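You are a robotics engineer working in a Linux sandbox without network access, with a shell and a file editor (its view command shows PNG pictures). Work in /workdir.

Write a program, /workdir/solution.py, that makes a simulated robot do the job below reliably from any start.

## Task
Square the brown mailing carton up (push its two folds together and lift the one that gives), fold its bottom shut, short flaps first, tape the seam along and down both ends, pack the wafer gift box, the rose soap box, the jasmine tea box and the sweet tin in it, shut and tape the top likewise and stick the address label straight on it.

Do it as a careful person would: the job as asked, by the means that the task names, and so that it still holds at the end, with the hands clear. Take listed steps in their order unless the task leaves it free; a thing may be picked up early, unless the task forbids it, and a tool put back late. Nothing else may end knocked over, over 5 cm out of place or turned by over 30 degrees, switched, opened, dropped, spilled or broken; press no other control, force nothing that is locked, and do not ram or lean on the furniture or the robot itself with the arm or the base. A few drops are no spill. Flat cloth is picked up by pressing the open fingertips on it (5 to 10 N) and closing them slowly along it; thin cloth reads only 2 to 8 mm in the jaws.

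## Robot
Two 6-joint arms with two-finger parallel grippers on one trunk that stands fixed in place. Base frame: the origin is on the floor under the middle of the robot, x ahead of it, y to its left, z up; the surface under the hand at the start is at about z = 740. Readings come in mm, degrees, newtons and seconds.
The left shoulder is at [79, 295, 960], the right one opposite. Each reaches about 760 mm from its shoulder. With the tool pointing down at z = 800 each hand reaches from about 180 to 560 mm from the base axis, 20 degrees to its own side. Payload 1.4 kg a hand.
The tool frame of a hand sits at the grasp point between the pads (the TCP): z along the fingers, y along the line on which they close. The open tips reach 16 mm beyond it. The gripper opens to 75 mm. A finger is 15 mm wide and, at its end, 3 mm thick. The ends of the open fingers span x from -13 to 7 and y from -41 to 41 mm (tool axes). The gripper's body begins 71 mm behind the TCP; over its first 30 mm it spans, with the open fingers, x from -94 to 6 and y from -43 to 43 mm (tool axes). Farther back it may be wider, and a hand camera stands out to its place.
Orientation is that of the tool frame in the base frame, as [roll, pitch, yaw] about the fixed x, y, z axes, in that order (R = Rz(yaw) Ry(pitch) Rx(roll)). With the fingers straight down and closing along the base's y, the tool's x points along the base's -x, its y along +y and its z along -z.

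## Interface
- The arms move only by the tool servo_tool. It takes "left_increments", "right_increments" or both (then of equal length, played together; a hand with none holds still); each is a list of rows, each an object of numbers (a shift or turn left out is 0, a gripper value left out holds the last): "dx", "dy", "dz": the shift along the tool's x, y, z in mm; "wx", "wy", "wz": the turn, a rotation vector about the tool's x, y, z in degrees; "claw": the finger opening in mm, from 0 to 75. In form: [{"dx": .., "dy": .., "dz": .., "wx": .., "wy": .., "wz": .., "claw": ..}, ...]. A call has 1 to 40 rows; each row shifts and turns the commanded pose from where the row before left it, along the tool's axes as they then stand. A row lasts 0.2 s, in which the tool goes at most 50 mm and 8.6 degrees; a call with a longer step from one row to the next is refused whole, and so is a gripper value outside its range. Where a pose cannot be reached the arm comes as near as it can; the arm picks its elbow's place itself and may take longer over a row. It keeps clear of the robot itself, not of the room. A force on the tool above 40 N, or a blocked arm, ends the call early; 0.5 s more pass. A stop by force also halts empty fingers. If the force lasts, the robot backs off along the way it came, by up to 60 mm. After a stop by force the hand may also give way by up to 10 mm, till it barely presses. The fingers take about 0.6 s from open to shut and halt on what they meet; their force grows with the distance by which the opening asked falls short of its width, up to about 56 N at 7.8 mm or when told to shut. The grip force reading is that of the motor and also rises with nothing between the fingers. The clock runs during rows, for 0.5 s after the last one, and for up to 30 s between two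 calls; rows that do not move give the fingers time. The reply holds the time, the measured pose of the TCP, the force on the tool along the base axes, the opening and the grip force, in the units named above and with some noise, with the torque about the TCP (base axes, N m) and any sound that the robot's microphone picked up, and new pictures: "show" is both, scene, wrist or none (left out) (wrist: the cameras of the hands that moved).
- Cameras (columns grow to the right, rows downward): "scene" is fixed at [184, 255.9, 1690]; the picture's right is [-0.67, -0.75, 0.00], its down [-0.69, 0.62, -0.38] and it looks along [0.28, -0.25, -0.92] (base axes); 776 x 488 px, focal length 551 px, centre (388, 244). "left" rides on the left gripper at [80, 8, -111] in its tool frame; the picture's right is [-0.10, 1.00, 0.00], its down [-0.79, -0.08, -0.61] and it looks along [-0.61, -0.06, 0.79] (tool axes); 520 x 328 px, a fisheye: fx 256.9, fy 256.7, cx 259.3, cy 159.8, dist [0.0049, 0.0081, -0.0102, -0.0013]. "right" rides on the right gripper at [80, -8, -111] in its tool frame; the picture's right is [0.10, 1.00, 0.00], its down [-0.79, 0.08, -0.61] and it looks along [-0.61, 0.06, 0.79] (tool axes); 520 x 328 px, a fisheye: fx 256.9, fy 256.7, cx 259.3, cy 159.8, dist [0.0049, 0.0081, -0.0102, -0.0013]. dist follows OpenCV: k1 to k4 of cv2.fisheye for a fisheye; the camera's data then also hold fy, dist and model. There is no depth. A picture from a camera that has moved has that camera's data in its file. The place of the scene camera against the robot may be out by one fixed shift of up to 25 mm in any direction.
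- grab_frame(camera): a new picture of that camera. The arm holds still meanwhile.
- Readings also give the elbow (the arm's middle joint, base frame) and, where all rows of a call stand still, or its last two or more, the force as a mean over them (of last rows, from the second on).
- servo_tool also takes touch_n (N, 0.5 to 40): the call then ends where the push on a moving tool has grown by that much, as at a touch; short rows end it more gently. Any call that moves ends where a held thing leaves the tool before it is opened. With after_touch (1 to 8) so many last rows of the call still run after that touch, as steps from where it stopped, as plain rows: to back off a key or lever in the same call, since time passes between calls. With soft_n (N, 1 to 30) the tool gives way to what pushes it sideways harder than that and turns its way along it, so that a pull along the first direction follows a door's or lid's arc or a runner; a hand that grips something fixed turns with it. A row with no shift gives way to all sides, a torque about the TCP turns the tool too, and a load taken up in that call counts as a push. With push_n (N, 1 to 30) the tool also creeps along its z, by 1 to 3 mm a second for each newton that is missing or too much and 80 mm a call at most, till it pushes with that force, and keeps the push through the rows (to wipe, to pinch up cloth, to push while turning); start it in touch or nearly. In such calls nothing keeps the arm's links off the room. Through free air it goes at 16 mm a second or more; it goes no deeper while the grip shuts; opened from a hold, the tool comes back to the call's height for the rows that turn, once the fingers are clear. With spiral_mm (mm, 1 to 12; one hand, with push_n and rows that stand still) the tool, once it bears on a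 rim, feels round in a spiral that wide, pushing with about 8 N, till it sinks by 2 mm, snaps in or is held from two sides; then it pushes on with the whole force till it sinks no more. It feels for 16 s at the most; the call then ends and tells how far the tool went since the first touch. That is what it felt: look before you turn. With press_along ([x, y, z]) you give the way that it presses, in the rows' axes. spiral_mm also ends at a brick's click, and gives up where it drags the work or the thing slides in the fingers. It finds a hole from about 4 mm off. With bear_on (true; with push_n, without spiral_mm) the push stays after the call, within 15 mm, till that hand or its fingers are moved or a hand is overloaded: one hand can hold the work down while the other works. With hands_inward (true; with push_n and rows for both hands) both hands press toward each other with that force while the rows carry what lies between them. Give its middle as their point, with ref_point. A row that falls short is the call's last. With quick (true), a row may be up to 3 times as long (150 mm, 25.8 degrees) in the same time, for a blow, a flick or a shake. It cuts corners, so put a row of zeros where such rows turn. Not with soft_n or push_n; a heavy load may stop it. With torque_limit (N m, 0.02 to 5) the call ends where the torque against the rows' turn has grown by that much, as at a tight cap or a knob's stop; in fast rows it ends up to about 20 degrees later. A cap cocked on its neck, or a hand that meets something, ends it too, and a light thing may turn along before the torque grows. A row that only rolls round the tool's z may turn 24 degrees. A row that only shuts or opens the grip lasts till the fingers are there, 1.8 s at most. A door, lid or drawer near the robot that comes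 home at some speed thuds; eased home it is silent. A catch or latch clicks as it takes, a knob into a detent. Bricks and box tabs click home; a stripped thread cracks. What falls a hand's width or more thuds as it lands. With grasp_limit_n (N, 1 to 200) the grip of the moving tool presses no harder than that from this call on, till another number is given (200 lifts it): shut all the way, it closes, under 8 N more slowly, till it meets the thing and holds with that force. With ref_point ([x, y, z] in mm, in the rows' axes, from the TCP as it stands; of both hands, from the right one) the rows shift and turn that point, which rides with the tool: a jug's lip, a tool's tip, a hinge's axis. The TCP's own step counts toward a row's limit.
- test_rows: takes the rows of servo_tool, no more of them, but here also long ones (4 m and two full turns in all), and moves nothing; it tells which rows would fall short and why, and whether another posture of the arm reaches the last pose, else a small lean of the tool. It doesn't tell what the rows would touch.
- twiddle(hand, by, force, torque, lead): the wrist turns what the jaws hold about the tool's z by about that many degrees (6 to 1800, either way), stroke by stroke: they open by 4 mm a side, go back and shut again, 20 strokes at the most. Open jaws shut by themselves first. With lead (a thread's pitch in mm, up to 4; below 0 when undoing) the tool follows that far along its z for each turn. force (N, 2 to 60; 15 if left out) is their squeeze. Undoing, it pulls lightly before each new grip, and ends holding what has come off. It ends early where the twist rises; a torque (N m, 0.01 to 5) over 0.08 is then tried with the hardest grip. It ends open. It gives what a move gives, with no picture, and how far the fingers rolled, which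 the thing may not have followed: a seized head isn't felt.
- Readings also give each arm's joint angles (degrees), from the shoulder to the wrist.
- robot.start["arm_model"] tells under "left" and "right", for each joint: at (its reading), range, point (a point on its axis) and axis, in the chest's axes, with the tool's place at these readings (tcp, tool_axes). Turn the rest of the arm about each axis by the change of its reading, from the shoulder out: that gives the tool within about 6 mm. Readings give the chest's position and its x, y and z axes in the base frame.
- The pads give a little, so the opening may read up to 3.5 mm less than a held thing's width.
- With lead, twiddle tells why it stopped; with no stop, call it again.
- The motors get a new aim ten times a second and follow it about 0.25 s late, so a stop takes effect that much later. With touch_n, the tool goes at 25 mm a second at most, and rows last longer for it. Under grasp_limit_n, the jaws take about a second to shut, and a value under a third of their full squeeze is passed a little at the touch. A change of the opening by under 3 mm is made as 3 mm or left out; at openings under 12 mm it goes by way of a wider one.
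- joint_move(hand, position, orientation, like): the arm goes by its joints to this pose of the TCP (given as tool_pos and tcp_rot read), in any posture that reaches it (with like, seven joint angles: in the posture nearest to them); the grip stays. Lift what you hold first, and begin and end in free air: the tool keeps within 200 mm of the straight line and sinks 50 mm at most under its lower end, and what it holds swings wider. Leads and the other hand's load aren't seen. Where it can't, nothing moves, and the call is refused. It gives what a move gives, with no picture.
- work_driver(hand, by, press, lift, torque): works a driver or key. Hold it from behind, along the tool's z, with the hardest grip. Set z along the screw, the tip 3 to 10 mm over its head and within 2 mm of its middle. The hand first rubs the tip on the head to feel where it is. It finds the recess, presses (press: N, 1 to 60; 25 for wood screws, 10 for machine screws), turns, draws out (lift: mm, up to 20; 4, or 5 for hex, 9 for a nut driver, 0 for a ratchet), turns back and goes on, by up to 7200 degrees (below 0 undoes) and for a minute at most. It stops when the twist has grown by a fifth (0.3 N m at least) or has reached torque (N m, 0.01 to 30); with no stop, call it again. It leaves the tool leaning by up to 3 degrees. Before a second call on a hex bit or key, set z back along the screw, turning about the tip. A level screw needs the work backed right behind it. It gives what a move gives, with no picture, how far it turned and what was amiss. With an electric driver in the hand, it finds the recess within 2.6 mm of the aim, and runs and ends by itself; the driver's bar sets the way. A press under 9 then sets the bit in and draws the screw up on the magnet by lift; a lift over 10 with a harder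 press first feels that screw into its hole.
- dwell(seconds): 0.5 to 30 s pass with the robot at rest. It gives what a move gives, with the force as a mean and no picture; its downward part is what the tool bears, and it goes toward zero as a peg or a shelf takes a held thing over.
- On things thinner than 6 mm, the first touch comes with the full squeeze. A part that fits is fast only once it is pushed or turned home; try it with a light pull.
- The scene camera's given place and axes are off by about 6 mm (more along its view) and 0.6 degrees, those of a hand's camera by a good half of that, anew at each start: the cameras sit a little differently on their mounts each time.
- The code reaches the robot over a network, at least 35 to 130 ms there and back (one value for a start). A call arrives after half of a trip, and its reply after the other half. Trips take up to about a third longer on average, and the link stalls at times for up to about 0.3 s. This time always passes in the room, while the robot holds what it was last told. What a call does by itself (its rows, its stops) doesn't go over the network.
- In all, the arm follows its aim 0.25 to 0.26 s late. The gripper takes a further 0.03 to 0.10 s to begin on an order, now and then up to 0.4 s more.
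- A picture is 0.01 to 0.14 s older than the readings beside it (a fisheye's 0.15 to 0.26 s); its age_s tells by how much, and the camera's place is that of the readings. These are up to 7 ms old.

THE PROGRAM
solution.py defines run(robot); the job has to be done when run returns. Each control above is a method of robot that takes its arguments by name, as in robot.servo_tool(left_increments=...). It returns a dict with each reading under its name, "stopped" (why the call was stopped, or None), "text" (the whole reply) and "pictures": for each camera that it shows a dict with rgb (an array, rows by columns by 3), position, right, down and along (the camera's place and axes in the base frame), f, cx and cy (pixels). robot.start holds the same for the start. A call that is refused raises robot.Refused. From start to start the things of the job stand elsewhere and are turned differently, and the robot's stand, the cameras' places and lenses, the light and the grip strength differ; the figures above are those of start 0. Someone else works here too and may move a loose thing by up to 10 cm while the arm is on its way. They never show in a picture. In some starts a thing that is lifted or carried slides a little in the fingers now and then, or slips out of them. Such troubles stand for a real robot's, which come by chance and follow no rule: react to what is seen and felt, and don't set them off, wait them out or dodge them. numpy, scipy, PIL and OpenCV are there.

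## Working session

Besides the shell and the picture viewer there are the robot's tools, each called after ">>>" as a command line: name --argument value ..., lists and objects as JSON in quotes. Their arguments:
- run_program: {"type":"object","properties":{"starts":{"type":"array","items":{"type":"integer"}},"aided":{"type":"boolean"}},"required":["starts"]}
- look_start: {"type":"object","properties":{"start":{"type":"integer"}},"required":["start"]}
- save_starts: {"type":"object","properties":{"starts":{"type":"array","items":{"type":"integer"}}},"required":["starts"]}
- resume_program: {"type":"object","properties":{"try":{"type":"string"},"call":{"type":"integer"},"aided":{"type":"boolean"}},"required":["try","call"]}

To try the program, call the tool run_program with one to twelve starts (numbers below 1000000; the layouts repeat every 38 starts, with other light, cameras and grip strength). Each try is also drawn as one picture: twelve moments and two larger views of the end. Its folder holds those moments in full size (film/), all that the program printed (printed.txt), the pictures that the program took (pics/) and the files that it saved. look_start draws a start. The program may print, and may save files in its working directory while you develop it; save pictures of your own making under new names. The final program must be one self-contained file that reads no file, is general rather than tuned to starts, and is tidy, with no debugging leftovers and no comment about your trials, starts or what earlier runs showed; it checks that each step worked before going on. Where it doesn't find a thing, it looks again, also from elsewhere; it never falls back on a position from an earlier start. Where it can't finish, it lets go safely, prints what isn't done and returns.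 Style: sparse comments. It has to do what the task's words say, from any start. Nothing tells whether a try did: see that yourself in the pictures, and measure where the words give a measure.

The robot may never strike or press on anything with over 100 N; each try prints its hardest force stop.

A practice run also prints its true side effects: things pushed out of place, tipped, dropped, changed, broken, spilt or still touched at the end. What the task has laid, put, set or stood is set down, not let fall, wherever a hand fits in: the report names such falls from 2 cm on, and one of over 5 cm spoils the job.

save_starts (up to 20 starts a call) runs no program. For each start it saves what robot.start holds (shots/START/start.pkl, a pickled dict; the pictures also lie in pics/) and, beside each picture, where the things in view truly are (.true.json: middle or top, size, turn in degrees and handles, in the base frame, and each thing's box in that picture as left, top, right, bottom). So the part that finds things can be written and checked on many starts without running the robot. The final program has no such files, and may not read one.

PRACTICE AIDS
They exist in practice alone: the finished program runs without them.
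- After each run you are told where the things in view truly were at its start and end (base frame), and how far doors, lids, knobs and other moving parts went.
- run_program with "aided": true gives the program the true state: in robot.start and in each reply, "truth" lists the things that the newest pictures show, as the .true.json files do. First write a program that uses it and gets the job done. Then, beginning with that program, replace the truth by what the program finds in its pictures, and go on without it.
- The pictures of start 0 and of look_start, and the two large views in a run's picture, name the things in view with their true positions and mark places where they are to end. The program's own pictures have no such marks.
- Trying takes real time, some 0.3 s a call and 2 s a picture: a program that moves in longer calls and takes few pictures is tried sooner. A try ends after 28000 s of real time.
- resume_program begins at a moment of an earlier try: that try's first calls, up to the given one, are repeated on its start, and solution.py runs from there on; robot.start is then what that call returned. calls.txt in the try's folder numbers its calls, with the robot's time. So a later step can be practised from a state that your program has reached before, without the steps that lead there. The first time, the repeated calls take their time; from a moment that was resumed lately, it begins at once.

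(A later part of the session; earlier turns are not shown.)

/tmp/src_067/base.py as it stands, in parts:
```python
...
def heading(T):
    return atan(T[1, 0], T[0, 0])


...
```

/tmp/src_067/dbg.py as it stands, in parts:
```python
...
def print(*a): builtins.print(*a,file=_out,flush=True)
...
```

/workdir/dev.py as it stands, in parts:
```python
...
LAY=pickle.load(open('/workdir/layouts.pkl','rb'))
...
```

```bash
cd /workdir && cat src/label.py src/shapes.py
```

```text
# ---------------------------------------------------------------- labelling
# A label's frame lies in its middle, with x along it and away from the end that is gripped.

LABEL_ON_FEEDER = pose((-26, 0, 75.5))
TAB = 38.0
LABEL = slab((-57.5, -38.5, -1), (57.5, 38.5, 0), "white", **TOP_ONLY)
LABEL_BEYOND_TAB = slab((-TAB / 2, -38.5, -1), (57.5, 38.5, 0), "white", only=(0, 1, 2), **TOP_ONLY)


def label_grip(tilt, slant, side, bend=None, opening=0):
    """The fingers at the label's free end, which the lower one has bent up that far; the camera is on the given side."""
    bend = tilt if bend is None else bend
    edge = vec(-TAB / 2 - TAB * cos(bend), 0, TAB * sin(bend))
    return pose(edge, ry(tilt - 90)) @ tips((opening / 2, 0, -19), down(90 * side, slant))


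class Labeller(Packer):
    """Takes the label from its feeder with the left hand, and sticks it on along the seam."""

    label_pressed = False

    def label_place(self):
        return self.eyes.places["carton"] @ pose((-22, 0, RIM["top"] + BOARD), rz(-90))

    def laying(self, slant, side):
        """The hand's way while the label settles from its far end on."""
        return [self.label_place() @ pose((50 * (1 - cos(a)), 0, 2 * TAB * sin(a) + z)) @ label_grip(45, slant, side)
                for a, z in ((52, 45), (52, 5), (35, 0), (18, 0), (0, -2))]

    def label_near(self, L):
        """By how much the label lies off this place in x, y and angle, or None if it does not lie there."""
        views = [self.eyes.view(camera) for camera in ("scene", *HANDS)]
        off, count, share = fit(views, [LABEL], lambda x: (L @ pose((x[0], x[1], 1), rz(x[2])))[None], (0, 0, 0), (25, 25, 15))
        print('   label', off, count, share)
        return off if count > 15 and share > 0.55 else None

    def label_hold(self, slant, side):
        """The slant and the shift at which the label is seen to sit in the fingers, or None."""
        def place(x):
            return (self.arms.at(LEFT) @ inv(label_grip(x[1], x[0], side) @ pose(x[2:])))[None]

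        views = [self.eyes.view(camera) for camera in ("scene", RIGHT)]
        x, count, share = fit(views, [LABEL_BEYOND_TAB], place, (slant, -10, 0, 0, 0), (20, 12, 8, 3, 8))
        print('   label held', x, count, share)
        return (x[0], x[2:] * (1, 0, 0.5)) if count > 15 and share > 0.65 else None

    def take_label(self):
        arms = self.arms

        def way(L, tilt, *hold):
            under, along = label_grip(tilt, *hold, 0, 1.1 * tilt), vec(-cos(tilt), 0, sin(tilt))
            entry = pose([(-22, 0, 60), 24 * along - (9, 0, 0), 7 * along - (9, 0, 0), (0, 0, 0)]) @ under
            return L @ np.array([*entry, shifted(label_grip(tilt, *hold), (15, 0, 90))])

        def plan(L):
            def rate(option):
                return min(arms.ease(LEFT, way(L, *option), ("feeder",), 1.1 * option[0]),
                           arms.ease(LEFT, self.laying(*option[1:]), ("carton",), 0))

            return choose(product((45, 55, 65), (0, 15, -15, 30, -30, -42), (1, -1)), rate, "take the label", 4)

        L = self.look("feeder") @ LABEL_ON_FEEDER
        if self.label_near(L) is None:
            raise Trouble("the label is not on its feeder")
        for _ in range(4):
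            tilt, *hold = plan(L)
            wide = 1.1 * tilt
            arms.travel(LEFT, way(L, tilt, *hold)[0], claw=wide, rest=1)
            L = self.look("feeder", ("scene", LEFT)) @ LABEL_ON_FEEDER
            above, before, *under, lifted = way(L, tilt, *hold)
            if near(above, arms.aim[LEFT], 25, 20):
                break
        arms.settle(LEFT, before)
        lag = (arms.aim[LEFT] - before)[:3, 3] * 0.7
        arms.go(LEFT, shifted(np.array(under), lag), speed=50)
        pic(LEFT)
        for share in (0.35, 0.75):
            arms.go(LEFT, shifted(L @ label_grip(tilt, *hold, tilt * share, wide * (1 - share)), lag), claw=wide * (1 - share))
        arms.go(LEFT, shifted(L @ label_grip(tilt, *hold), lag), claw=0, rest=4, grasp_limit_n=7)
        arms.grip(LEFT, 0, grasp_limit_n=200)
        arms.go(LEFT, lifted, speed=50)
        balls = vec(*product((-20, 20), (-5 * hold[1],), (35, 65, 95), (22,)))
        arms.load[LEFT] = dict(name="label", balls=balls, weight=0, middle=(0, 0, 0), width=0, hold=hold)

    def dab(self, x, y=0, force=6):
        T = self.label_place() @ tips((x, y, 0), down(90, 8, 22))
        return [raised(T, 14), pressing(RIGHT, T, -force * UP)]

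    def lay_label(self):
        """The glue holds on to the finger too, so the right hand keeps the label down while the left one lets go."""
        arms, L, (slant, side) = self.arms, self.label_place(), self.arms.load[LEFT]["hold"]
        arms.travel(LEFT, self.laying(slant, side)[0], rest=3)
        hold = self.label_hold(slant, side)
        if hold is None:
            self.park(LEFT)
            if self.label_near(self.eyes.places["feeder"] @ LABEL_ON_FEEDER) is not None:
                arms.load[LEFT] = None
                raise Trouble("the label did not come off its feeder")
        slant, shift = hold or (slant, (0, 0, 0))
        path = self.laying(slant, side) @ pose(shift)
        arms.travel(LEFT, path[0])
        arms.go(LEFT, path[1:], speed=50, rest=1)
        arms.load[LEFT] = None
        arms.travel(RIGHT, raised(self.dab(22)[0], 25), claw=0)
        arms.go(RIGHT, self.dab(22, 0, 10), speed=60, rest=1)
        arms.grip(LEFT, 14)
        arms.go(LEFT, [shifted(path[-1], L[:3, :3] @ vec(x, 0, z)) for x, z in ((-25, -6), (-70, 0))], speed=40)
        arms.go(LEFT, raised(arms.aim[LEFT], 50))
        arms.go(RIGHT, self.dab(22)[0], speed=80)

    def press_label(self, off=(0, 0)):
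        spots = [(47, 0), (9, 0), (-9, 0), (-28, 0), (-46, 0), *product((-42, 0, 42), (-25, 25))]
        self.arms.travel(RIGHT, raised(self.dab(*spots[0])[0], 10), claw=0)
        for spot in spots:
            above, pressed = self.dab(*np.add(spot, off[:2]))
            self.arms.go(RIGHT, [above, pressed, pressed, pressed, pressed, above], speed=80)
        self.arms.go(RIGHT, raised(above, 40))
        self.label_pressed = True

    def label(self):
        self.turn(WORK_YAW + 11)
        off = None if self.arms.load[LEFT] else self.label_near(self.label_place())
        if off is None:
            if not self.arms.load[LEFT]:
                self.take_label()
            self.lay_label()
            self.press_label()
        elif not self.label_pressed:
            self.press_label(off)
        elif abs(off[2]) > 6:
            raise Trouble("the label is askew")
        else:
            return True


# ---------------------------------------------------------------- the things
# A carton's frame lies on the table under its middle: x away from the robot, y to the left along the seam.

HALF_W, HALF_L, WALL, FLAP, BOARD = 75.0, 105.0, 101.0, 76.5, 3.8
OUT_W, OUT_L = HALF_W + BOARD, HALF_L + BOARD
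HALF_TUBE = WALL / 2 + FLAP
RIM = {"bottom": FLAP + WALL, "top": BOARD / 2 + WALL}
ROLLER, ROLL, HANDLE = vec(141, -51, 30), vec(36.5, 7.3, 30), vec(-52, -21, 30)
GOODS = {"wafer gift box": (110, 50, 34, "yellow"), "rose soap box": (80, 52, 30, "pink"),
         "jasmine tea box": (75, 50, 38, "teal"), "sweet tin": (52, 52, 35, "shiny red")}
TOP_ONLY = dict(rings=(1,), uprights=False)
BEAM = slab((-70, -420, 810), (180, 400, 865), "grey")


class Shape:
    """A thing's parts, and how its angles arrange them in its frame."""

    def __init__(self, parts, arrange=None, angles=(), leeway=(), yaws=(-90, 90), doubt=400, probes=None):
        self.parts, self.angles, self.leeway, self.yaws, self.doubt = parts, vec(*angles), leeway, yaws, doubt
        self.arrange = arrange or (lambda angles: pose(np.zeros((len(parts), 3))))
        corners = [apply(T, part.corners) for part, T in zip(parts, self.arrange(self.angles))]
        self.corners = np.vstack(corners)
        self.outline = cv2.convexHull(np.float32(self.corners[:, :2]))[:, 0]
        rng = np.random.default_rng(0)
        count = 40 // len(parts) + 1
        inner = [(part.colour, 0.9 * rng.dirichlet(np.full(len(c), 1.5 / len(c)), count) @ c + 0.1 * c.mean(0))
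                 for part, c in zip(parts, corners)]
        ways = rz(np.arange(0, 360, 22.5))[:, :, 0]
        reach = [next(r for r in range(0, 400, 4) if cv2.pointPolygonTest(
            self.outline, tuple(map(float, self.outline.mean(0) + r * way[:2])), True) < -12) for way in ways]
        self.probes = probes or inner + [("table", vec(*self.outline.mean(0), 0) + ways * np.c_[reach])]

    def blocks(self, T):
        return [block(T @ P, part.corners.min(0), part.corners.max(0))
                for part, P in zip(self.parts, self.arrange(self.angles))]


def carton_panels(shear, upper, lower):
    """Poses of the walls (far, left, near, right) and their flaps, about the middle of the upright tube."""
    poses = []
    for i in range(4):
        middle = vec(0, HALF_L, 0) if i % 2 else HALF_W * vec(cos(shear), sin(shear), 0)
        wall = pose(middle * (1 if i < 2 else -1), rz(90 * i + shear * (i % 2))) @ pose((BOARD / 2, 0, 0))
        hinge = UP * (WALL / 2 - BOARD * (i % 2))
        poses += [wall, wall @ pose(hinge, ry(-upper[i])), wall @ pose(-hinge, rx(180) @ ry(-lower))]
    return np.array(poses)


def carton_shape(end, flaps=(0, 0, 0, 0), leeway=(0.01,) * 5, shear=0):
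    """The carton with its bottom or its top end up, or lying with its open end toward the robot."""
    parts = []
    for half, short in [(HALF_L, 0), (HALF_W, BOARD)] * 2:
        parts += [slab((-BOARD / 2, -half, short - WALL / 2), (BOARD / 2, half, WALL / 2 - short), "card")]
        parts += [slab((-BOARD / 2, 2 - half, 0), (BOARD / 2, half - 2, FLAP - short / 3), "card")] * 2

    def arrange(a):
        if end in RIM:
            return raised(carton_panels(a[0], a[1:], 90 * (end == "top")), RIM[end] - WALL / 2)
        body = pose((0, HALF_W * sin(a[0]), BOARD + HALF_W * cos(a[0])), ry(-90))
        return body @ carton_panels(a[0], a[1:], 90 * (end == "tipped"))

    shape = Shape(parts, arrange, (shear, *flaps), leeway)
    shape.end = end
    return shape


class Loose(Shape):
    """A thing that can be picked up, lying turned by R. Let go when turned by onward, it falls toward its proper face."""

    def __init__(self, parts, R, onward, balls, weight, squeeze, **search):
        def resting(R):
            return pose(-UP * min((part.corners @ R[2]).min() for part in parts), R)

        self.lie, self.weight, self.squeeze = resting(R), weight, squeeze
        super().__init__(parts, lambda angles: np.array([self.lie] * len(parts)), **search)
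        self.tipped = None if onward is None else resting(onward) @ inv(self.lie)
        self.balls = np.c_[apply(self.lie, balls[:, :3]), balls[:, 3]]
        self.width, self.holds, self.turns = None, [], (0, 180)

    def load(self, grip):
        return dict(grip=grip, width=self.width, weight=self.weight, middle=apply(inv(grip), self.balls[:, :3].mean(0)),
                    balls=np.c_[apply(inv(grip), self.balls[:, :3]), self.balls[:, 3]])


def good_lies(x, y, z, colour):
    part = drum((0, 0), x / 2, -z / 2, z / 2, colour) if x == y else slab((-x / 2, -y / 2, -z / 2), (x / 2, y / 2, z / 2), colour)
    balls = vec(*product((17 - x / 2, 0, x / 2 - 17), (-10, 10), [0], [22]))
    for R, onward in [(rx(0), None), (rx(90), rx(42)), (rx(90) @ rz(90), rx(52) @ rz(90))][:3 - (x == y)]:
        is_round = x == y and onward is None
        shape = Loose([part], R, onward, balls, 1, 11 if colour == "teal" else 22, yaws=(0, 1) if is_round else (-90, 90))
        length, shape.width, height = np.abs(R) @ (x, y, z)
        shape.holds = [(0, 0, height - 15), (22 - length / 2, 0, height - 15)][:1 + (length > 60)]
        shape.turns = range(0, 360, 30 if is_round else 180)
        yield shape


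def gun_lies():
    parts = [drum(ROLL, 36, 56, 58, "red", **TOP_ONLY), drum(ROLL, 54, 6.5, 54.5, "tape"),
             slab((-152, -32, 16), (-23, -10, 44), "red"), drum(ROLLER, 11.5, 0, 57, "dark")]
    balls = vec((141, -51, 44, 14), (141, -51, 16, 14), (115, -35, 15, 16), (*ROLL, 30), (-138, -21, 30, 18),
                (-105, -21, 30, 18), (-70, -21, 30, 18), *[(*(ROLL + rz(a) @ (28, 0, 0)), 28) for a in range(0, 360, 60)])
    on_back, on_front = ry(-21.8) @ rx(-90), ry(-6) @ rx(90)
    for R, onward in ((rx(0), None), (on_back, rx(45) @ on_back), (on_front, rx(-45) @ on_front), (rx(180), rx(-14) @ on_back)):
        shape = Loose(parts[int(abs(R[2, 2]) < 0.5):], R, onward, balls, 4.5, 200, yaws=(-180, 180), doubt=900)
        shape.width, shape.holds = np.abs(R[1]) @ (0, 22, 28), [apply(shape.lie, HANDLE) + (4, 0, -13)]
        yield shape


def leaflet_shape():
    sheet, across = pose((-96, 0, 2), ry(28)), range(-200, 201, 25)
    margin = [(0, y, 14) for y in across] + list(product([0], (-203, 203), range(40, 290, 40)))
    table = [(-110, y, 0) for y in across] + list(product((-90, -70, -50), (-228, 228), [0]))
    drawings = list(product([0], (-148, -135, -122, -13, 0, 13, 122, 135, 148), (45, 130, 215)))
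    return Shape([slab((0, -210, 0), (1, 210, 297), "paper")], lambda a: sheet[None], doubt=20000,
                 probes=[("paper", apply(sheet, margin)), ("table", vec(*table)), ("card", apply(sheet, drawings))])


LIES = {"gun": list(gun_lies()), **{name: list(good_lies(*size)) for name, size in GOODS.items()}}
SHAPES = {
    "flat carton": Shape([slab((-127, -255, 9), (127, -45, 12.9), "card", **TOP_ONLY),
                          slab((-122, -150, 0), (122, 0, BOARD), "card", **TOP_ONLY),
                          slab((-127, -105, 0), (127, 105, 4.5), "card", **TOP_ONLY)],
                         lambda a: np.array([pose(), pose((0, 105, 3.5), rx(-2)), pose()]), yaws=(-75, 75)),
    "feeder": Shape([slab((-83.5, -38.5, 75), (31.5, 38.5, 76), "white", **TOP_ONLY),
                     slab((-51, -59, 0), (58, 59, 74.3), "grey")], doubt=3000),
    "leaflet": leaflet_shape(),
    **{name: lies[0] for name, lies in LIES.items()}}


def finger_shape():
    """Straight stretches of the open fingers' outline as the hand's own camera sees it."""
    plates = [Prism(outline, -0.1, 0, "black", uprights=False, only=(0,)) for outline in (
        [(-35.5, 0), (-54.6, -30), (0, -30)], [(64.9, -42), (52.3, -12), (38, -42)], [(48.6, -2), (45.8, 14), (38, -2)])]
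    poses = np.array([pose((0, 41.5, 0), rx(90))] + [pose((0, 0, 0), rz(90) @ rx(90))] * 2)
    return plates * 2, np.vstack([poses, np.diag([1, -1, 1, 1]) @ poses])
```

```bash
cd /workdir && cat dry.py dall.sh tr.sh s.sh o.sh; cat dev.py | head -80
```

```text
import sys,pickle,io,json,re,numpy as np
FAST=__import__('os').environ.get('FAST')
LAY=pickle.load(open('layouts.pkl','rb'))
src=open('solution.py').read().replace("_out=open('out.txt','w')","import io; _out=io.StringIO()").replace("pickle.dump(P.log,open('log.pkl','wb'))","pass")
for a in('flat - span() < 21','abs(tip(LEFT)[2] - 7) > 13 or proud > 7','self.roller_at()[2] < top - 12'): src=src.replace(a,'False')
src=src.replace('edge = self.roller_at()[1] + 4','edge = wall + 4')
src=re.sub(r'angle = max\(atan\(tip.*','angle = aim',src)
src=src.replace('tip(RIGHT)[0] + offset','-5')
def dry(s,spot=None):
    ns={}; exec(compile(src,'solution.py','exec'),ns); lay=dict(LAY[s%38]); table=lay.pop('table')
    class Fake:
        Refused=type('Refused',(Exception,),{})
        def __init__(f):
            f.start=dict(pickle.load(open(f'shots/{s%38}/start.pkl','rb')))
            if ns['STATE']: f.start=pickle.loads(ns['base64'].b64decode(ns['STATE']))['reading']
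            f.o=dict(f.start,stopped=None,text='',pictures={},heard='rip '*9+'snap'); f.T={h:ns['read_pose'](f.o,h) for h in('left','right')}
        def servo_tool(f,**k):
            for h in f.T:
                rows=k.get(h+'_increments',[]); worst=99
                for r in rows:
                    d=[r['dx'],r['dy'],r['dz']]; w=[r['wx'],r['wy'],r['wz']]
                    assert np.linalg.norm(d)<=50 and np.linalg.norm(w)<=8.6,(d,w)
                    f.T[h]=f.T[h]@ns['pose'](d,ns['turned'](w)); worst=min(worst,ns['solve'](h,f.T[h])[1])
                    if 'claw' in r:
                        fr=sys._getframe(); wd=0
                        while fr and not wd: wd=fr.f_locals['shape'].width if fr.f_code.co_name=='pick' and 'shape' in fr.f_locals else 0; fr=fr.f_back
                        f.o[h+'_opening']=r['claw'] or wd or 3
                if rows: n=len(rows)
                if worst<-1: ns['print']('DRY out of reach',h,round(worst,1),len(ns['P'].log))
                f.o[h+'_tool_pos']=f.T[h][:3,3]; f.o[h+'_tcp_rot']=ns['Rotation'].from_matrix(f.T[h][:3,:3]).as_euler('xyz',degrees=True)
            f.o['t']=round(f.o['t']+n*.2+.6,1)
            return dict(f.o)
        def grab_frame(f,**k): return dict(f.o)
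        dwell=test_rows=grab_frame
    def stock(j,r): j.eyes.places.update(lay); j.eyes.table=table
    ns['Bench'].take_stock=stock
    ns['Bench'].glance=lambda j,n,c=0,guess=None:dict(T=j.eyes.places[n],angles=j.eyes.shapes[n].angles,share=1,count=100)
    ns['Labeller'].label_hold=lambda j,s,c:(s,(0,0,0)); ns['Labeller'].label_near=lambda j,L:np.zeros(3) if j.label_pressed or L[2,3]<830 else None
    ns['Packer'].inside=lambda j,n:True
    tp=ns['Taper'].tape
    def tape(j,end): tp(j,end); j.strips=getattr(j,'strips',0)+1
    ns['Taper'].tape=tape; ns['Taper'].taped=lambda j,end:(True,True,j.strips%2==0)
    ns['steps'].__defaults__=(99,1)
    if FAST:
        def travel(a,h,T,skip=(),margin=22,claw=None,rest=0):
            if a.motors(h,T)[1]<-4: raise ns['Trouble']('unreachable')
            f=a.robot.r; a.sent[h]=f.T[h]=a.command(h,T); a.go(h,T,claw=claw)
        ns['Arms'].travel=travel
    if spot: ns['Folder'].find_spot=lambda j:setattr(j,'spot',ns['placed'](*spot))
    if 'DRY' in ns: ns['DRY'](ns)
    ns['run'](Fake()); j=ns['P'].job
    return ns['_out'].getvalue()+'spot %s'%(None if j.spot is None else j.spot[:2,3])
if __name__=='__main__':
    if len(sys.argv)==2:
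        t=dry(int(sys.argv[1])).split('\n')
        print('\n'.join(l[:200] for l in t if not l.startswith(('#','      gun')))); print([l for l in t if l.startswith('#')][-1:])
    else:
        for s in sys.argv[2:]:
            t=dry(int(s)).split('\n')
            print(s,t[-1],'steps',sum(l.startswith('===') and ' done ' in l for l in t),'|',*dict.fromkeys([re.sub(r'\s+',' ',l).replace('chose','')[:70 if 'ease' in l or 'TR' in l or 'shift' in l else 34]+' |' for l in t if re.search(r'^DRY|TROUBLE|Error|^      ease \w+ -|shift.*cost ([5-9]|\d\d|inf)|chose [a-z ]+ (-|[01]\.)',l) and 'chose fetch' not in l]),flush=True)
export OMP_NUM_THREADS=1; cd /workdir
L=${@:-$(seq 0 37)}; A=$(echo $L | tr ' ' '\n' | awk 'NR%2'); B=$(echo $L | tr ' ' '\n' | awk '!(NR%2)')
python3 dry.py s $A > /tmp/d1.txt 2>&1 & python3 dry.py s $B > /tmp/d2.txt 2>&1; wait; sort -n /tmp/d1.txt /tmp/d2.txt
for d in runs/$1_start*; do echo "## $d: $(grep -c '^=== .* done' $d/out.txt) steps, $(grep '^=== end' $d/out.txt)"; grep -E "TROUBLE|Error|Traceback" $d/out.txt | cut -c1-${2:-170}; done
# s.sh RUN.START from to [width]
sh /workdir/o.sh $1 ${4:-150} | awk -v a=$2 -v b=$3 '/^#[0-9]/{n=substr($1,2)+0} n>=a&&n<=b' | sed 's/ \(rose\|wafer\|jasmine\|sweet\) [a-z]* *\[[^;]*;\?//g'
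cat $(python3 /workdir/rd.py $1)/out.txt | grep -v "TEXT \['taken'\]" | sed 's/<module>.//; s/np.float64//g' | cut -c1-${2:-190}
import pickle,json,glob,os,sys
from mont import mont
from rd import rd
for _f in open('/workdir/order.txt').read().split():
    exec(compile(open(f'/workdir/src/{_f}.py').read(),f'src/{_f}.py','exec'))
np.set_printoptions(precision=1,suppress=True,linewidth=170)
def box_edges(c,size,yaw):
    P=np.array([[x,y,z] for x in(-1,1) for y in(-1,1) for z in(-1,1)])*np.array(size)/2
    P=P@rz(yaw).T+c
    return [(P[i],P[j]) for i in range(8) for j in range(i) if bin(i^j).count('1')==1]
def draw(v,edges,scale=2,img=None,col=(255,0,255),T=None):
    if img is None: img=cv2.resize(v.rgb[...,::-1],None,fx=scale,fy=scale,interpolation=cv2.INTER_CUBIC)
    for a,b in edges:
        p=(v.project(np.linspace(a,b,12),T)+0.5)*scale-0.5
        cv2.polylines(img,[np.round(np.clip(p,-1e4,1e4)*16).astype(np.int32)],False,col,1,cv2.LINE_AA,4)
    return img
def truth0(s):
    T={}
    for c in ['scene','left','right']:
        for t in json.load(open(f'/workdir/shots/{s%38}/pics/000_{c}.true.json'))['things']: T[t['name']]=t
    return T
def load(run):
    return pickle.load(open(rd(run)+'/log.pkl','rb'))
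def rectify(v,F,x0,x1,y0,y1,k=3,grid=20):
    xs=np.arange(x0,x1,1/k); ys=np.arange(y1,y0,-1/k)
    X,Y=np.meshgrid(xs,ys); p=v.project(apply(F,np.stack([X,Y,0*X],-1))).astype(np.float32)
    im=cv2.remap(np.uint8(np.clip(v.rgb[...,::-1]*255,0,255)),p[...,0],p[...,1],cv2.INTER_CUBIC)
    if grid:
        for x in range(int(np.ceil(x0/grid))*grid,x1,grid):
            for y in range(int(np.ceil(y0/grid))*grid,y1,grid): cv2.circle(im,(int((x-x0)*k),int((y1-y)*k)),1,(255,255,0),-1)
            cv2.putText(im,str(x),(int((x-x0)*k)-8,10),0,.35,(255,255,0))
        for y in range(int(np.ceil(y0/grid))*grid,y1,grid): cv2.putText(im,str(y),(0,int((y1-y)*k)+4),0,.35,(255,255,0))
    return im
def overlay(v,parts,poses,edges=None,scale=2,others=()):
    im=np.uint8(np.clip(v.rgb[...,::-1]*255*(0.75+0.25*v.clear[...,None])+(1-v.clear[...,None])*vec(40,0,0),0,255))
    im=cv2.resize(im,None,fx=scale,fy=scale,interpolation=cv2.INTER_CUBIC)
    E=visible_edges(v,parts,poses,others)
    for p,o in zip(v.pixels(E[3]),E[5]): cv2.circle(im,tuple(np.int32(((p+.5)*scale-.5)*16)),20,(255,0,255) if o else (255,255,0),-1,cv2.LINE_AA,4)
    if edges is not None:
        for p in v.pixels(edges[3]): cv2.circle(im,tuple(np.int32(((p+.5)*scale-.5)*16)),14,(0,255,0),-1,cv2.LINE_AA,4)
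    return im
LAY=pickle.load(open('/workdir/layouts.pkl','rb'))
def bare(s=None):
    class F: start=pickle.load(open('/workdir/shots/0/start.pkl','rb'))
    a=Arms(F,Room())
    if s is not None: a.room.solids.update({n:SHAPES[n].blocks(T) for n,T in LAY[s].items() if n not in('table','flat carton')})
    return a
def job_at(run,k):
    """Job with the state at call k, and that moment's views."""
    L=load(run); n=max(i for i in range(k+1) if L[i] and 'left_tool_pos' in L[i]); r=dict(L[n]); r['pictures']=dict(r.get('pictures') or {})
    for x in L[n+1:]:
        if 'left_tool_pos' in x: break
        r['pictures'].update(x['pictures'])
    class R: start=r
    j=Job(R); st=L[k]['state']
    for n,o in dict(job=j,arms=j.arms,room=j.room,eyes=j.eyes).items(): o.__dict__.update(st.get(n,{}))
    j.eyes.shapes.update({n:LIES[n][i] for n,i in st.get('lies',{}).items()})
    if st.get('shape'):
        (a,kw),an=st['shape']; j.eyes.shapes['carton']=carton_shape(*a,**kw); j.eyes.shapes['carton'].angles=an
    return j,{c:j.eyes.view(c) for c in r['pictures']}
def gaps(j,h,n=4):
    b=j.arms.balls(h); G=[(float(g.min()),name,int(g.argmin())) for name,S in j.room.solids.items() for g in [np.min([block_gap(x,b[0])-b[1] for x in S],0)]]
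    return [(round(g),name,i) for g,name,i in sorted(G)[:n]], np.int_(solve(h,j.arms.at(h))[0])
def true_carton(L,k,S):
    for i in sorted(range(len(L)),key=lambda i:abs(i-k-.4)):
        for t in (L[i] or {}).get('truth') or []:
            if L[i].get('pictures') and t['name'].endswith('carton inside'):
                return placed(*t['top'][:2],heading(S)+wrap(t['yaw']+90-heading(S),180))
def fingers(run,calls,hands=HANDS,z0=0):
    L=load(run); j=job_at(run,calls[0])[0]
    for k in calls:
        if 'left_tool_pos' not in L[k]: continue
        S=L[k]['state']['eyes']['places']['carton']; C=true_carton(L,k,S)
        for h in hands:
            T=inv(C)@j.arms.at(h,L[k]); o=L[k][h+'_opening']/2+2
            print(k,h[0],'tips',apply(T,(-2,o,16))-UP*z0,apply(T,(-2,-o,16))-UP*z0,'y',np.int_(100*T[:3,1]),'z',np.int_(100*T[:3,2]),'carton off',(inv(S)@C)[:2,3])
def surveyed(run):
    L=load(run); j,V=job_at(run,5); return j,[V['scene']]+[j.eyes.view(h,r) for r in L[1:5] for h in HANDS]
def tipsof(run,ks,end):
    L=load(run); j=job_at(run,ks[0])[0]; S=j.eyes.places['carton']
```

```bash
cd /workdir && cat src/tape.py src/pack.py
```

```text
# ---------------------------------------------------------------- taping

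TAPING_GRIP = pose(HANDLE, down(180, -20))
PRESS, DRAG = 7.5, 1.0
TINT = 0.025


def gun_at(S, x, y, z, angle):
    """The gun upright over the seam with its roller's middle at x, y, z and its handle raised by angle."""
    return S @ pose((x, y, z), rx(angle) @ vec((0, 0, -1), (-1, 0, 0), (0, 1, 0))) @ pose(-ROLLER)


class Taper(Folder):
    """Works the tape gun with the right hand, while the left one holds the carton."""

    misses = 0

    def gun_cost(self, T):
        """How badly the gun lies here for the grip that taping needs."""
        return worry(self.grip_ease("gun", RIGHT, raised(T @ TAPING_GRIP, 8)), 10) / 4 + worry(self.out_of_way("gun", T), 0)

    def return_gun(self):
        def cost(T):
            miss = inv(self.homes["gun"]) @ T
            return np.where((norm(miss[:, :3, 3]) < 20) & (miss[:, 0, 0] > cos(10)), 0, np.inf)

        if "gun" in self.homes:
            self.look_round()
            self.bring("gun", cost)
        return True

    def take_gun(self):
        for _ in range(4):
            if self.eyes.shapes["gun"].tipped is None and self.gun_cost(self.eyes.places["gun"]) < np.inf:
                if self.pick("gun", RIGHT, TAPING_GRIP):
                    return
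        raise Trouble("the tape gun cannot be taken where it lies")

    def roller(self, y, z, angle=88, inward=0, downward=0):
        """Where the tape has not taken, the roller was beside the seam, so the aim goes to either side in turn."""
        S, grip = self.eyes.places["carton"], self.arms.load[RIGHT]["grip"]
        T = gun_at(S, (5, 16, -6)[self.misses % 3], y, z, angle) @ grip
        return pressing(RIGHT, T, inward * S[:3, 1] - downward * UP, apply(inv(grip), ROLLER))

    def roller_at(self):
        return apply(inv(self.eyes.places["carton"]) @ self.arms.at(RIGHT) @ inv(self.arms.load[RIGHT]["grip"]), ROLLER)

    def roll(self, path, speed=50, **options):
        """Leads the gun along, and counts how often the tape is heard to run."""
        self.arms.go(RIGHT, path, speed=speed, **options)
        return (self.arms.reading.get("heard") or "").count("rip")

    def cut(self, y, top):
        self.roll([self.roller(y, top + 12, 95), self.roller(y - 60, top + 105, 105)], 150)
        if "snap" not in (self.arms.reading.get("heard") or ""):
            self.roll(self.roller(y - 120, top + 105, 105), 150)

    def tack(self, end):
        """A short strip holds the flaps shut, which frees the left hand."""
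        arms, top = self.arms, RIM[end] + 14
        self.take_gun()
        for press in PRESS + vec(0.5, 1.5, 2.5):
            arms.travel(RIGHT, self.roller(-97, top + 45))
            runs = self.roll([self.roller(-97, top + 5), self.roller(-97, top, 88, 0, press)], rest=1)
            runs += self.roll([self.roller(y, top, 88, DRAG, press) for y in (-80, -55, -30)])
            self.cut(-30, top)
            if runs >= 2:
                return arms.go(LEFT, shifted(arms.at(LEFT), 60 * UP + 40 * self.eyes.places["carton"][:3, 1]), speed=100)
            self.misses += 1
        raise Trouble("the tape did not take")

    def tape(self, end):
        """Runs a strip up the right end and along the seam, while the left hand braces the other end."""
        arms, S = self.arms, self.eyes.places["carton"]
        rim, top, wall = RIM[end], RIM[end] + 14, -OUT_L - 12

        def brace(lean, out=0, above=0):
            return S @ tips((0, OUT_L + out - 30 * cos(25), rim + BOARD + above - 30 * sin(25)), down(0, lean, -25))

        def both(*stages, **options):
            arms.move({RIGHT: [self.roller(y, z, 92, n) for y, z, n in stages],
                       LEFT: [pressing(LEFT, brace(lean), -9 * UP - 0.7 * n * S[:3, 1]) for y, z, n in stages]}, **options)

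        if not arms.load[RIGHT]:
            self.take_gun()
        arms.travel(RIGHT, self.roller(wall - 35, rim - 20, 92))
        lean = choose((0, 12, 24), lambda l: arms.ease(LEFT, [brace(l), brace(l, 14, 50)], ("carton",), 60), "brace the carton")
        arms.travel(LEFT, brace(lean, 14, 50), claw=60)
        arms.move({LEFT: [brace(lean, 14, 5), pressing(LEFT, brace(lean, 8), -5 * UP)],
                   RIGHT: self.roller(wall - 20, rim - 68, 92)}, speed=70)
        both((wall - 4, rim - 68, 0), (wall, rim - 68, 5.5), speed=60, rest=1)
        both(*[(wall, z, 5.5) for z in (rim - 48, rim - 28, rim - 6)], speed=40)
        edge = self.roller_at()[1] + 4
        both((edge - 8, rim + 2, 3), (edge - 4, top + 12, DRAG), (edge + 6, top + 12, DRAG), speed=60, rest=1)
        self.roll([self.roller(edge + 6, top, 88, DRAG, n) for n in (0, PRESS)], 80)
        pic('scene')
        if self.roller_at()[2] < top - 12:
            raise Trouble("the roller did not get over the edge")
        along = self.roll([self.roller(y, top, 88, DRAG, PRESS) for y in (-70, -35, -10)])
        arms.go(LEFT, [brace(lean, 8), brace(lean, 20, 50)], speed=100)
        self.park(LEFT)
        along += self.roll([self.roller(y, top, 88, DRAG, PRESS) for y in (25, 60, edge + 200)])
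        self.cut(edge + 200, top)
        print('runs', along)
        self.misses = 0 if along > 2 else self.misses + 1
        self.put(RIGHT, arms.load[RIGHT]["taken"])

    def taped(self, end):
        """Whether tape shows all down the right end, along the seam and down the left end. It is redder than the card."""
        def redness(view, track, xs):
            px = view.project(apply(self.eyes.places["carton"], vec(*track)[:, None] + np.outer(xs, (1, 0, 0))))
            seen = sample(view.clear, px)
            rgb = (sample(view.rgb, px) * seen[..., None]).sum(1) + 1e-6
            return np.where(seen.mean(1) > 0.2, np.log(rgb[:, 0] / rgb[:, 1]), np.nan)

        walls, seam = dict.fromkeys(HANDS, np.nan), np.nan
        for h in HANDS:
            track = [(0, SIDE[h] * OUT_L, RIM[end] - d) for d in (44, 33, 22, 11)] + [(0, y, RIM[end] + BOARD) for y in range(-99, 100, 18)]
            for place in (PARKED, *BESIDE):
                self.park(h, place=place)
                view = self.eyes.view(h)
                excess = redness(view, track, range(-14, 15, 2)) - redness(view, track, np.r_[-56:-33:3, 35:57:3])
                print('   tape', h, np.int_(np.nan_to_num(100 * excess, nan=-99)))
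                walls[h], seam = np.fmax(walls[h], excess[:4]), np.fmax(seam, excess[4:])
                if np.all(walls[h] > TINT) or np.all(walls[h][1:] < TINT):
                    break
        return np.all(walls[RIGHT] > TINT), np.all(seam > 2 * TINT), np.all(walls[LEFT] > TINT)

    def seal(self, end):
        """Does what comes next toward shutting and taping the upper end."""
        flaps = self.flaps(end)
        if min(flaps[1::2]) < 50 and max(flaps[::2]) < 25:
            return self.fold_short(end)
        shut = min(flaps[::2]) > 75
        right, seam, left = self.taped(end) if shut else (False,) * 3
        if right and seam and left:
            return True
        self.look_round()
        self.turn(WORK_YAW + 180 * (right and not left))
        if self.bring("gun", self.gun_cost):
            self.turn(WORK_YAW)
        if not shut:
            self.fold_long(end)
            self.tack(end)
        self.tape(end)


# ---------------------------------------------------------------- packing

# Side (left, right), and how far along the seam the good and the fingers are from the carton's middle.
SLOTS = {"wafer gift box": (1, 50, 43), "rose soap box": (-1, 64, 48),
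         "jasmine tea box": (1, 58, 46), "sweet tin": (-1, 48, 48)}


class Packer(Taper):
    """Puts the goods into the open carton with the right hand, whose wrist only fits in along the far wall."""

    def packing_grip(self, name, yaw):
        """The hand only fits into the carton with its camera's side raised."""
        _, middle, fingers = SLOTS[name]
        return pose(R=rz(yaw)) @ tips((middle - fingers, 0, GOODS[name][2] - 15), down(0, -fingers / 2.05))

    def packing_eases(self, name, T):
        return self.grip_ease(name, RIGHT, T[..., None, :, :] @ self.packing_grip(name, LIES[name][0].turns))

    def good_cost(self, name, T):
        """How badly a good lies here for being taken straight into the carton."""
        return worry(self.packing_eases(name, T).max(-1))

    def way_in(self, name):
        """From above the carton's middle, where the flaps leave most room, down to the good's place."""
        def path(tilt):
            side, y, _ = SLOTS[name]
            x, y, z, roll = vec((tilt, y - 20, 205, tilt), (tilt, y - 17, 150, 0.7 * tilt), (5, y - 10, 100, 4),
                                (24, y - 5, 72, 17), (36, y, 54, 20), (36, y, 17, 22)).T
            return self.eyes.places["carton"] @ pose(np.c_[x, side * y, z], ry(-roll)) @ self.packing_grip(name, -90 * side)

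        return choose(map(path, (8, 14, 20)), lambda way: self.arms.ease(RIGHT, way, ("carton",)), "reach into the carton")

    def inside(self, name):
        """Whether a patch of the good's colour shows in the carton, from afar or else from above either end."""
        points = apply(self.eyes.places["carton"], np.mgrid[-70:71:5, -100:101:5, 35:36].T[0])
        for slot in (None, *list(SLOTS)[:2]):
            if slot:
                self.arms.travel(RIGHT, self.way_in(slot)[0], claw=75, rest=1)
            shown = self.eyes.view(RIGHT if slot else "scene").evidence(GOODS[name][3], points)
            print('   inside', name, slot, ndimage.uniform_filter(shown, 5, mode="constant").max())
            if ndimage.uniform_filter(shown, 5, mode="constant").max() > 0.65:
                return True
        self.park(RIGHT)
        return False

    def pack(self, name):
        arms = self.arms
        self.look_round()
        if name not in self.eyes.places:
            self.carton()
            if self.inside(name):
                return True
            self.look(name)
        self.bring(name, lambda T: self.good_cost(name, T))
        self.turn(heading(self.packing_spot()))
        path, eases = self.way_in(name), self.packing_eases(name, self.eyes.places[name])
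        if eases.max() < -4 or not self.pick(name, RIGHT, self.packing_grip(name, LIES[name][0].turns[eases.argmax()])):
            return False
        arms.travel(RIGHT, path[0])
        with suppress(Trouble):
            arms.go(RIGHT, path[1:-1], speed=90)
            arms.go(RIGHT, path[-1], speed=60, rest=1)
        print('   at', (inv(self.eyes.places["carton"]) @ arms.at(RIGHT))[:3, 3], 'for', (inv(self.eyes.places["carton"]) @ path[-1])[:3, 3])
        pic('scene', RIGHT)
        height = arms.at(RIGHT)[2, 3]
        if height < path[-1, 2, 3] + 48:
            arms.load[RIGHT] = None
            arms.grip(RIGHT, GOODS[name][1] + 7)
        arms.go(RIGHT, [T for T in path[:0:-1] if T[2, 3] > height + 5] + [path[0]], speed=120)
        if arms.load[RIGHT]:
            raise Trouble("the %s does not go in" % name)
```

```bash
cd /workdir && export OMP_NUM_THREADS=1 && cat > /tmp/e.py <<'E'
from dev import *
for s in range(38):
    l=LAY[s]
    print(s,' '.join('%s(%d,%d,%d)'%(n[:4],*T[:2,3],heading(T)) for n,T in l.items() if n!='table'))
E
python3 - < /tmp/e.py; cat src/dbg.py | head -120
```

```text
0 wafe(612,263,159) rose(601,-78,-165) jasm(581,135,31) swee(616,22,54) flat(385,1,-17) gun(500,-383,11) feed(402,352,4) leaf(789,-26,0)
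1 wafe(701,30,104) rose(573,-183,32) jasm(590,-70,-159) swee(511,-354,105) flat(381,-28,-21) feed(378,193,-14) gun(367,-546,-6) leaf(730,-321,-14)
2 wafe(474,210,-13) rose(538,-20,-85) jasm(597,94,45) swee(561,-122,-114) flat(361,17,3) feed(305,269,3) gun(402,-397,13)
3 wafe(483,93,-33) rose(651,-125,-125) jasm(475,-54,59) swee(542,-131,173) flat(300,-161,-47) gun(71,-527,-21) feed(312,125,-29) leaf(569,-411,-26)
4 wafe(492,330,-74) rose(676,389,-162) jasm(601,262,-59) swee(631,-37,40) flat(450,82,-9) feed(361,327,19) gun(600,-273,28)
5 wafe(289,255,-162) rose(657,-80,24) jasm(636,124,-113) swee(696,37,-152) flat(435,128,9) gun(514,-275,19) feed(351,373,9) leaf(849,115,9)
6 wafe(629,241,99) rose(648,-42,106) jasm(652,75,-7) swee(621,-165,-126) flat(457,30,-9) gun(514,-357,20) feed(433,266,-6) leaf(827,-3,-4)
7 wafe(737,199,-147) rose(740,75,64) jasm(661,4,-11) swee(584,-119,-170) flat(394,-46,-8) gun(395,-455,-5) feed(398,178,-29) leaf(753,-323,-9)
8 wafe(562,222,35) rose(528,-236,-178) jasm(536,-5,-138) swee(594,-145,17) flat(347,65,-12) gun(347,-395,-12) feed(398,275,8) leaf(749,-158,-9)
9 wafe(592,66,59) rose(573,-224,109) jasm(608,-101,-169) swee(551,-351,140) flat(393,-177,-14) gun(367,-520,-2) feed(447,182,14)
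10 wafe(601,211,-128) rose(645,-67,85) jasm(635,29,-165) swee(622,-186,152) flat(425,-12,-3) feed(394,263,-38) gun(467,-380,-6)
11 wafe(513,354,68) rose(645,24,-119) jasm(642,232,45) swee(660,-108,121) flat(389,81,26) gun(472,-353,17) feed(373,286,8) leaf(836,50,0)
12 wafe(704,218,-153) rose(712,-156,-164) jasm(675,2,-38) swee(678,-277,11) flat(492,-141,-22) gun(521,-511,-12) feed(511,133,-27) leaf(865,-295,-9)
13 wafe(586,162,-172) rose(567,-90,81) jasm(594,47,83) swee(542,-308,81) flat(367,-60,-19) gun(385,-443,11) feed(328,253,11) leaf(764,-188,-1)
14 wafe(444,327,-89) rose(619,59,72) jasm(620,340,113) swee(690,-77,-126) flat(435,5,-13) gun(588,-256,6) feed(317,365,18)
15 wafe(673,319,-169) rose(696,52,82) jasm(728,166,-26) swee(636,-153,18) flat(502,136,2) gun(636,-282,6) feed(416,363,31)
16 wafe(482,168,-56) rose(600,-61,13) jasm(589,115,99) swee(617,-152,-59) flat(399,-41,6) feed(310,262,-2) gun(490,-425,9) leaf(802,-63,2)
17 wafe(664,377,11) rose(687,110,113) jasm(692,289,36) swee(735,-140,-115) flat(468,84,-6) feed(489,321,21) gun(638,-330,10)
18 wafe(659,250,-124) rose(683,-125,46) jasm(709,78,-91) swee(655,-288,108) flat(451,-42,2) gun(537,-476,2) feed(468,239,-10) leaf(913,-121,-1)
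19 wafe(557,242,-109) rose(641,-75,91) jasm(625,68,-172) swee(599,-232,71) flat(372,-19,12) feed(414,236,8) gun(517,-447,13)
20 wafe(519,-77,-130) rose(691,-105,-166) jasm(529,-284,-142) swee(565,-192,-130) flat(344,-204,-28) gun(209,-505,-23) feed(435,63,-63) leaf(588,-506,-31)
21 wafe(717,167,140) rose(582,66,-78) jasm(706,-41,-23) swee(567,-321,-175) flat(424,-84,-14) gun(399,-432,-12) feed(445,184,-40) leaf(787,-331,-14)
22 wafe(538,355,114) rose(593,25,-87) jasm(552,198,-14) swee(600,-132,80) flat(379,46,7) feed(304,294,7) gun(440,-357,16)
23 wafe(543,246,68) rose(632,39,-44) jasm(609,-133,93) swee(549,-298,152) flat(433,-19,-21) gun(411,-486,-16) feed(411,185,-18) leaf(760,-258,-20)
24 wafe(622,361,139) rose(607,-6,-51) jasm(347,155,176) swee(642,-119,-24) flat(431,-58,10) feed(309,282,2) gun(407,-396,11) leaf(792,22,0)
25 wafe(598,23,-14) rose(592,-191,45) jasm(683,-58,56) swee(504,-378,-121) flat(431,-119,-33) gun(274,-524,-17) feed(466,145,2) leaf(719,-362,-31)
26 wafe(621,178,175) rose(608,27,64) jasm(553,-94,23) swee(562,-182,-16) flat(360,-71,7) gun(405,-392,6) feed(435,191,-24) leaf(757,-134,-9)
27 wafe(608,229,62) rose(608,-177,175) jasm(591,-55,-50) swee(630,-274,178) flat(393,-111,3) gun(457,-464,11) feed(368,263,-8) leaf(800,-97,-1)
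28 wafe(622,267,-132) rose(683,138,150) jasm(668,-55,-39) swee(642,-299,-174) flat(421,-26,22) feed(436,210,-29) gun(443,-484,0) leaf(834,-200,-9)
29 wafe(689,221,-36) rose(647,-58,-37) jasm(654,109,-11) swee(629,-300,24) flat(459,-43,-5) gun(434,-455,5) feed(440,212,-4) leaf(849,-159,-5)
30 wafe(546,292,41) rose(596,-92,-92) jasm(591,151,49) swee(556,-269,33) flat(406,-104,-43) gun(416,-414,4) feed(362,222,6) leaf(770,-112,-11)
31 wafe(450,381,105) rose(589,109,166) jasm(638,371,-160) swee(616,-54,107) flat(399,68,-16) gun(513,-307,16) feed(330,349,3)
32 wafe(616,277,-63) rose(606,22,-172) jasm(590,-148,50) swee(579,-304,-100) flat(395,62,0) gun(431,-402,-4) feed(379,294,4) leaf(787,7,-5)
33 wafe(750,189,110) rose(678,-165,23) jasm(728,-65,-146) swee(681,-258,57) flat(503,-37,-10) gun(449,-446,0) feed(502,221,-10)
34 wafe(521,312,-89) rose(611,-18,-41) jasm(679,271,24) swee(568,-200,-70) flat(349,60,0) gun(507,-339,-9) feed(301,285,23)
35 wafe(528,251,78) rose(658,-63,145) jasm(656,37,-59) swee(623,-199,97) flat(427,-3,-4) gun(411,-414,6) feed(403,254,-4) leaf(820,-110,-4)
36 wafe(541,242,-94) rose(638,15,160) jasm(642,120,136) swee(616,-143,-77) flat(403,-43,0) feed(348,214,5) gun(441,-410,3)
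37 wafe(563,56,-9) rose(596,-41,-91) jasm(523,253,118) swee(610,-156,28) flat(347,36,8) feed(268,282,8) gun(416,-368,17)

import pickle,builtins,base64,traceback,time,copy
_out=open('out.txt','w')
def print(*a): builtins.print(*a,file=_out,flush=True)
np.set_printoptions(precision=1,suppress=True,linewidth=170)
STATE=None
TRUTH={}
def short(n): return n.replace('brown mailing carton','c')
class Proxy:
    def __init__(s,r):
        s.r=r; s.start=r.start; s.Refused=r.Refused; s.log=[]; s.job=None; s.quiet=False
    def snap(s):
        j=s.job
        if j is None: return None
        return copy.deepcopy({n:{k:v for k,v in o.__dict__.items() if k not in('robot','room','arms','eyes','reading','shapes','doubts','take_stock','glance','survey')} for n,o in parts(j).items()}|dict(lies={n:LIES[n].index(j.eyes.shapes[n]) for n in LIES},doubts=[n for n in LIES if len(j.eyes.doubts.get(n) or ())>1],shape=(j.eyes.shapes['carton'].made,j.eyes.shapes['carton'].angles) if 'carton' in j.eyes.shapes else None))
    def note(s,r):
        s.log.append(dict(r))
        if r.get('pictures') and r.get('truth'):
            f={short(t['name']):t for t in r['truth']}; TRUTH.update(f)
            for t in f.values(): t['call']=len(s.log)-1
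            print('    T',' '.join('%s=%d'%(''.join(w[0] for w in n.split()[1:]),t['now']) for n,t in sorted(f.items()) if 'now' in t),*['%s %s %s %s;'%(n[:8],np.int_(t.get('centre',t.get('top'))),t.get('yaw'),t.get('tilt','')) for n,t in f.items() if n in WATCH])
    def __getattr__(s,name):
        def call(**k):
            if s.log and s.log[-1] is not None: s.log[-1].setdefault('state',s.snap())
            r=getattr(s.r,name)(**k)
            if name=='servo_tool':
                st=[f.name for f in traceback.extract_stack() if f.name not in('call','send','move','go','run','main','<lambda>','attempt')][-2:]
                for h in HANDS:
                    if h+'_increments' in k:
                        print('#%d'%len(s.log),'/'.join(st),h[0],'t',r['t'],np.int_(np.round(r[h+'_tool_pos'])),'e',np.int_(np.round(vec(*r[h+'_tool_pos'])-s.job.arms.aim[h][:3,3])),'F',vec(*(r.get(h+'_mean force') or r[h+'_contact_force'])),'op',r[h+'_opening'])
            extra=[l[:220] for l in r['text'].split('\n') if l and not l.startswith(('left_','right_','chest','t:','left joints','right joints','stops so far')) and 'png' not in l]
            if extra: print('  TEXT',extra)
            s.note(r); gun_report(s.job,r)
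            return r
        return call
WATCH=['c inside']
def parts(j): return dict(job=j,**{n:getattr(j,n) for n in('arms','room','eyes') if hasattr(j,n)})
def mark(name):
    P.log[-1]['state']=P.snap(); print('=== %s at call %d%s'%(name,len(P.log)-1,'' if 't' in P.log[-1] else ' (no readings)'))
def pic(*cams):
    for c in cams: P.grab_frame(camera=c)
def run(robot):
    global P
    P=Proxy(robot)
    st=pickle.loads(base64.b64decode(STATE)) if STATE else None
    if st: P.log=[None]*st['n']; P.start=dict(st['reading'],**robot.start); TRUTH.update(st['truth'])
    P.note(P.start)
    j=P.job=Job(P)
    if st:
        for n,o in parts(j).items(): o.__dict__.update(st['state'].get(n,{}))
        j.eyes.shapes.update({n:LIES[n][i] for n,i in st['state'].get('lies',{}).items()}); j.eyes.doubts.update({n:LIES[n] for n in LIES if n in st['state'].get('doubts',()) or n not in j.eyes.places})
        if st['state'].get('shape'):
            (a,k),an=st['state']['shape']; j.eyes.shapes['carton']=carton_shape(*a,**k); j.eyes.shapes['carton'].angles=an
    try: main(j)
    except Exception: print(traceback.format_exc()[-1500:])
    finally:
        mark('end'); pickle.dump(P.log,open('log.pkl','wb'))
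VERB=[False]; LOUD=[]
_ease=Arms.ease
def ease(s,hand,poses,skip=(),opening=None,other=True):
    v=_ease(s,hand,poses,skip,opening,other)
    if VERB[0] and np.ndim(v)==0:
        q,sp=solve(hand,np.reshape(poses,(-1,4,4))); k=int(np.argmin(sp)); b=s.balls(hand,q,opening)
        G={n:np.min([block_gap(x,b[0])-b[1] for x in S],0) for n,S in s.room.solids.items() if n not in skip and S}
        n=min(G,key=lambda n:G[n].min())
        print('      ease %s %.0f: spare %.0f at %d %s; %s %.0f at %s; other %.0f'%(hand,v,sp[k],k,np.int_(q[k]),n,G[n].min(),np.int_(np.unravel_index(G[n].argmin(),G[n].shape)),balls_gap(b,s.balls(OTHER[hand])).min() if other else 999))
    return v
Arms.ease=ease
_choose=choose
def choose(options,rate,what,enough=6):
    t=time.time(); R=[]
    def r(o): R.append((rate(o),o)); return R[-1][0]
    VERB[0]=what in LOUD
    try: return _choose(options,r,what,enough)
    finally:
        sc,ch=max(R,key=lambda p:p[0],default=(-99,None))
        f=lambda c:'T(%d,%d,%d,%d)'%(*c[:3,3],heading(c)) if isinstance(c,np.ndarray) and c.shape==(4,4) else '('+' '.join(map(f,c))+')' if isinstance(c,(tuple,list)) else str(c)
        print('   chose',what,'%.1f'%sc,f(ch)[:100],'(%d, %.1fs)'%(len(R),time.time()-t))
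        if sc<0 and R: VERB[0]=True; rate(ch)
        VERB[0]=False
CS=[None]; _cs=carton_shape
def carton_shape(*a,**k): s=_cs(*a,**k); s.made=(a,k); return s
def steps(j,upto=99,limit=7):
    n=0
    for i,(w,f,*a) in enumerate(j.steps()[:upto]):
        k=0
        while getattr(j,'done',0)<=i:
            try:
                if f(*a): j.done=i+1
            except (Trouble,P.Refused) as t:
                mark('TROUBLE in %s: %s [%s]'%(f.__name__,t,'/'.join(x.name for x in traceback.extract_tb(t.__traceback__)[2:] if x.name not in('go','move','send')))); n+=1
                if n>=limit: return
                j.let_go()
            k+=1; mark('%d %s %s %s'%(i,f.__name__,a,'done' if getattr(j,'done',0)>i else 'round'))
            if k>8: return print('TROUBLE: too many rounds')
def gun_report(j,r):
    ld=j.arms.load[RIGHT]
    if not ld or ld['name']!='gun' or 'carton' not in j.eyes.places: return
    S=j.eyes.places['carton']; G=j.arms.at(RIGHT,r if 'left_tool_pos' in r else None)@inv(ld['grip'])
    def d(G):
        L=inv(S)@G; h=-L[:3,0]
        return '%s a %.0f side %.0f twist %.0f'%(apply(L,ROLLER),atan(h[2],h[1]),np.degrees(np.arcsin(h[0])),np.degrees(np.arcsin(L[0,1])))
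    t=[t for t in r.get('truth') or [] if t['name']=='red tape gun' and r.get('pictures')]
    s=''
    if t:
        t=t[0]
        def res(w):
            R=turned(w)@G[:3,:3]
            return [*(R@vec(-93,-17.3,0)+t['centre']-t['handles'][0]),1.5*np.hypot(R[0,0],R[1,0])*wrap(heading(R)-t['yaw']),1.5*(np.degrees(np.arccos(np.clip(R[2,2],-1,1)))-t.get('tilt',0)),*(0.15*w)]
        s='| true '+d(pose(t['centre'],turned(least_squares(res,np.zeros(3)+.1).x)@G[:3,:3])@pose((0,0,-29)))
    if G[2,3]>TABLE+70 and (s or 'left_tool_pos' in r): print('      gun',d(G),s)
```

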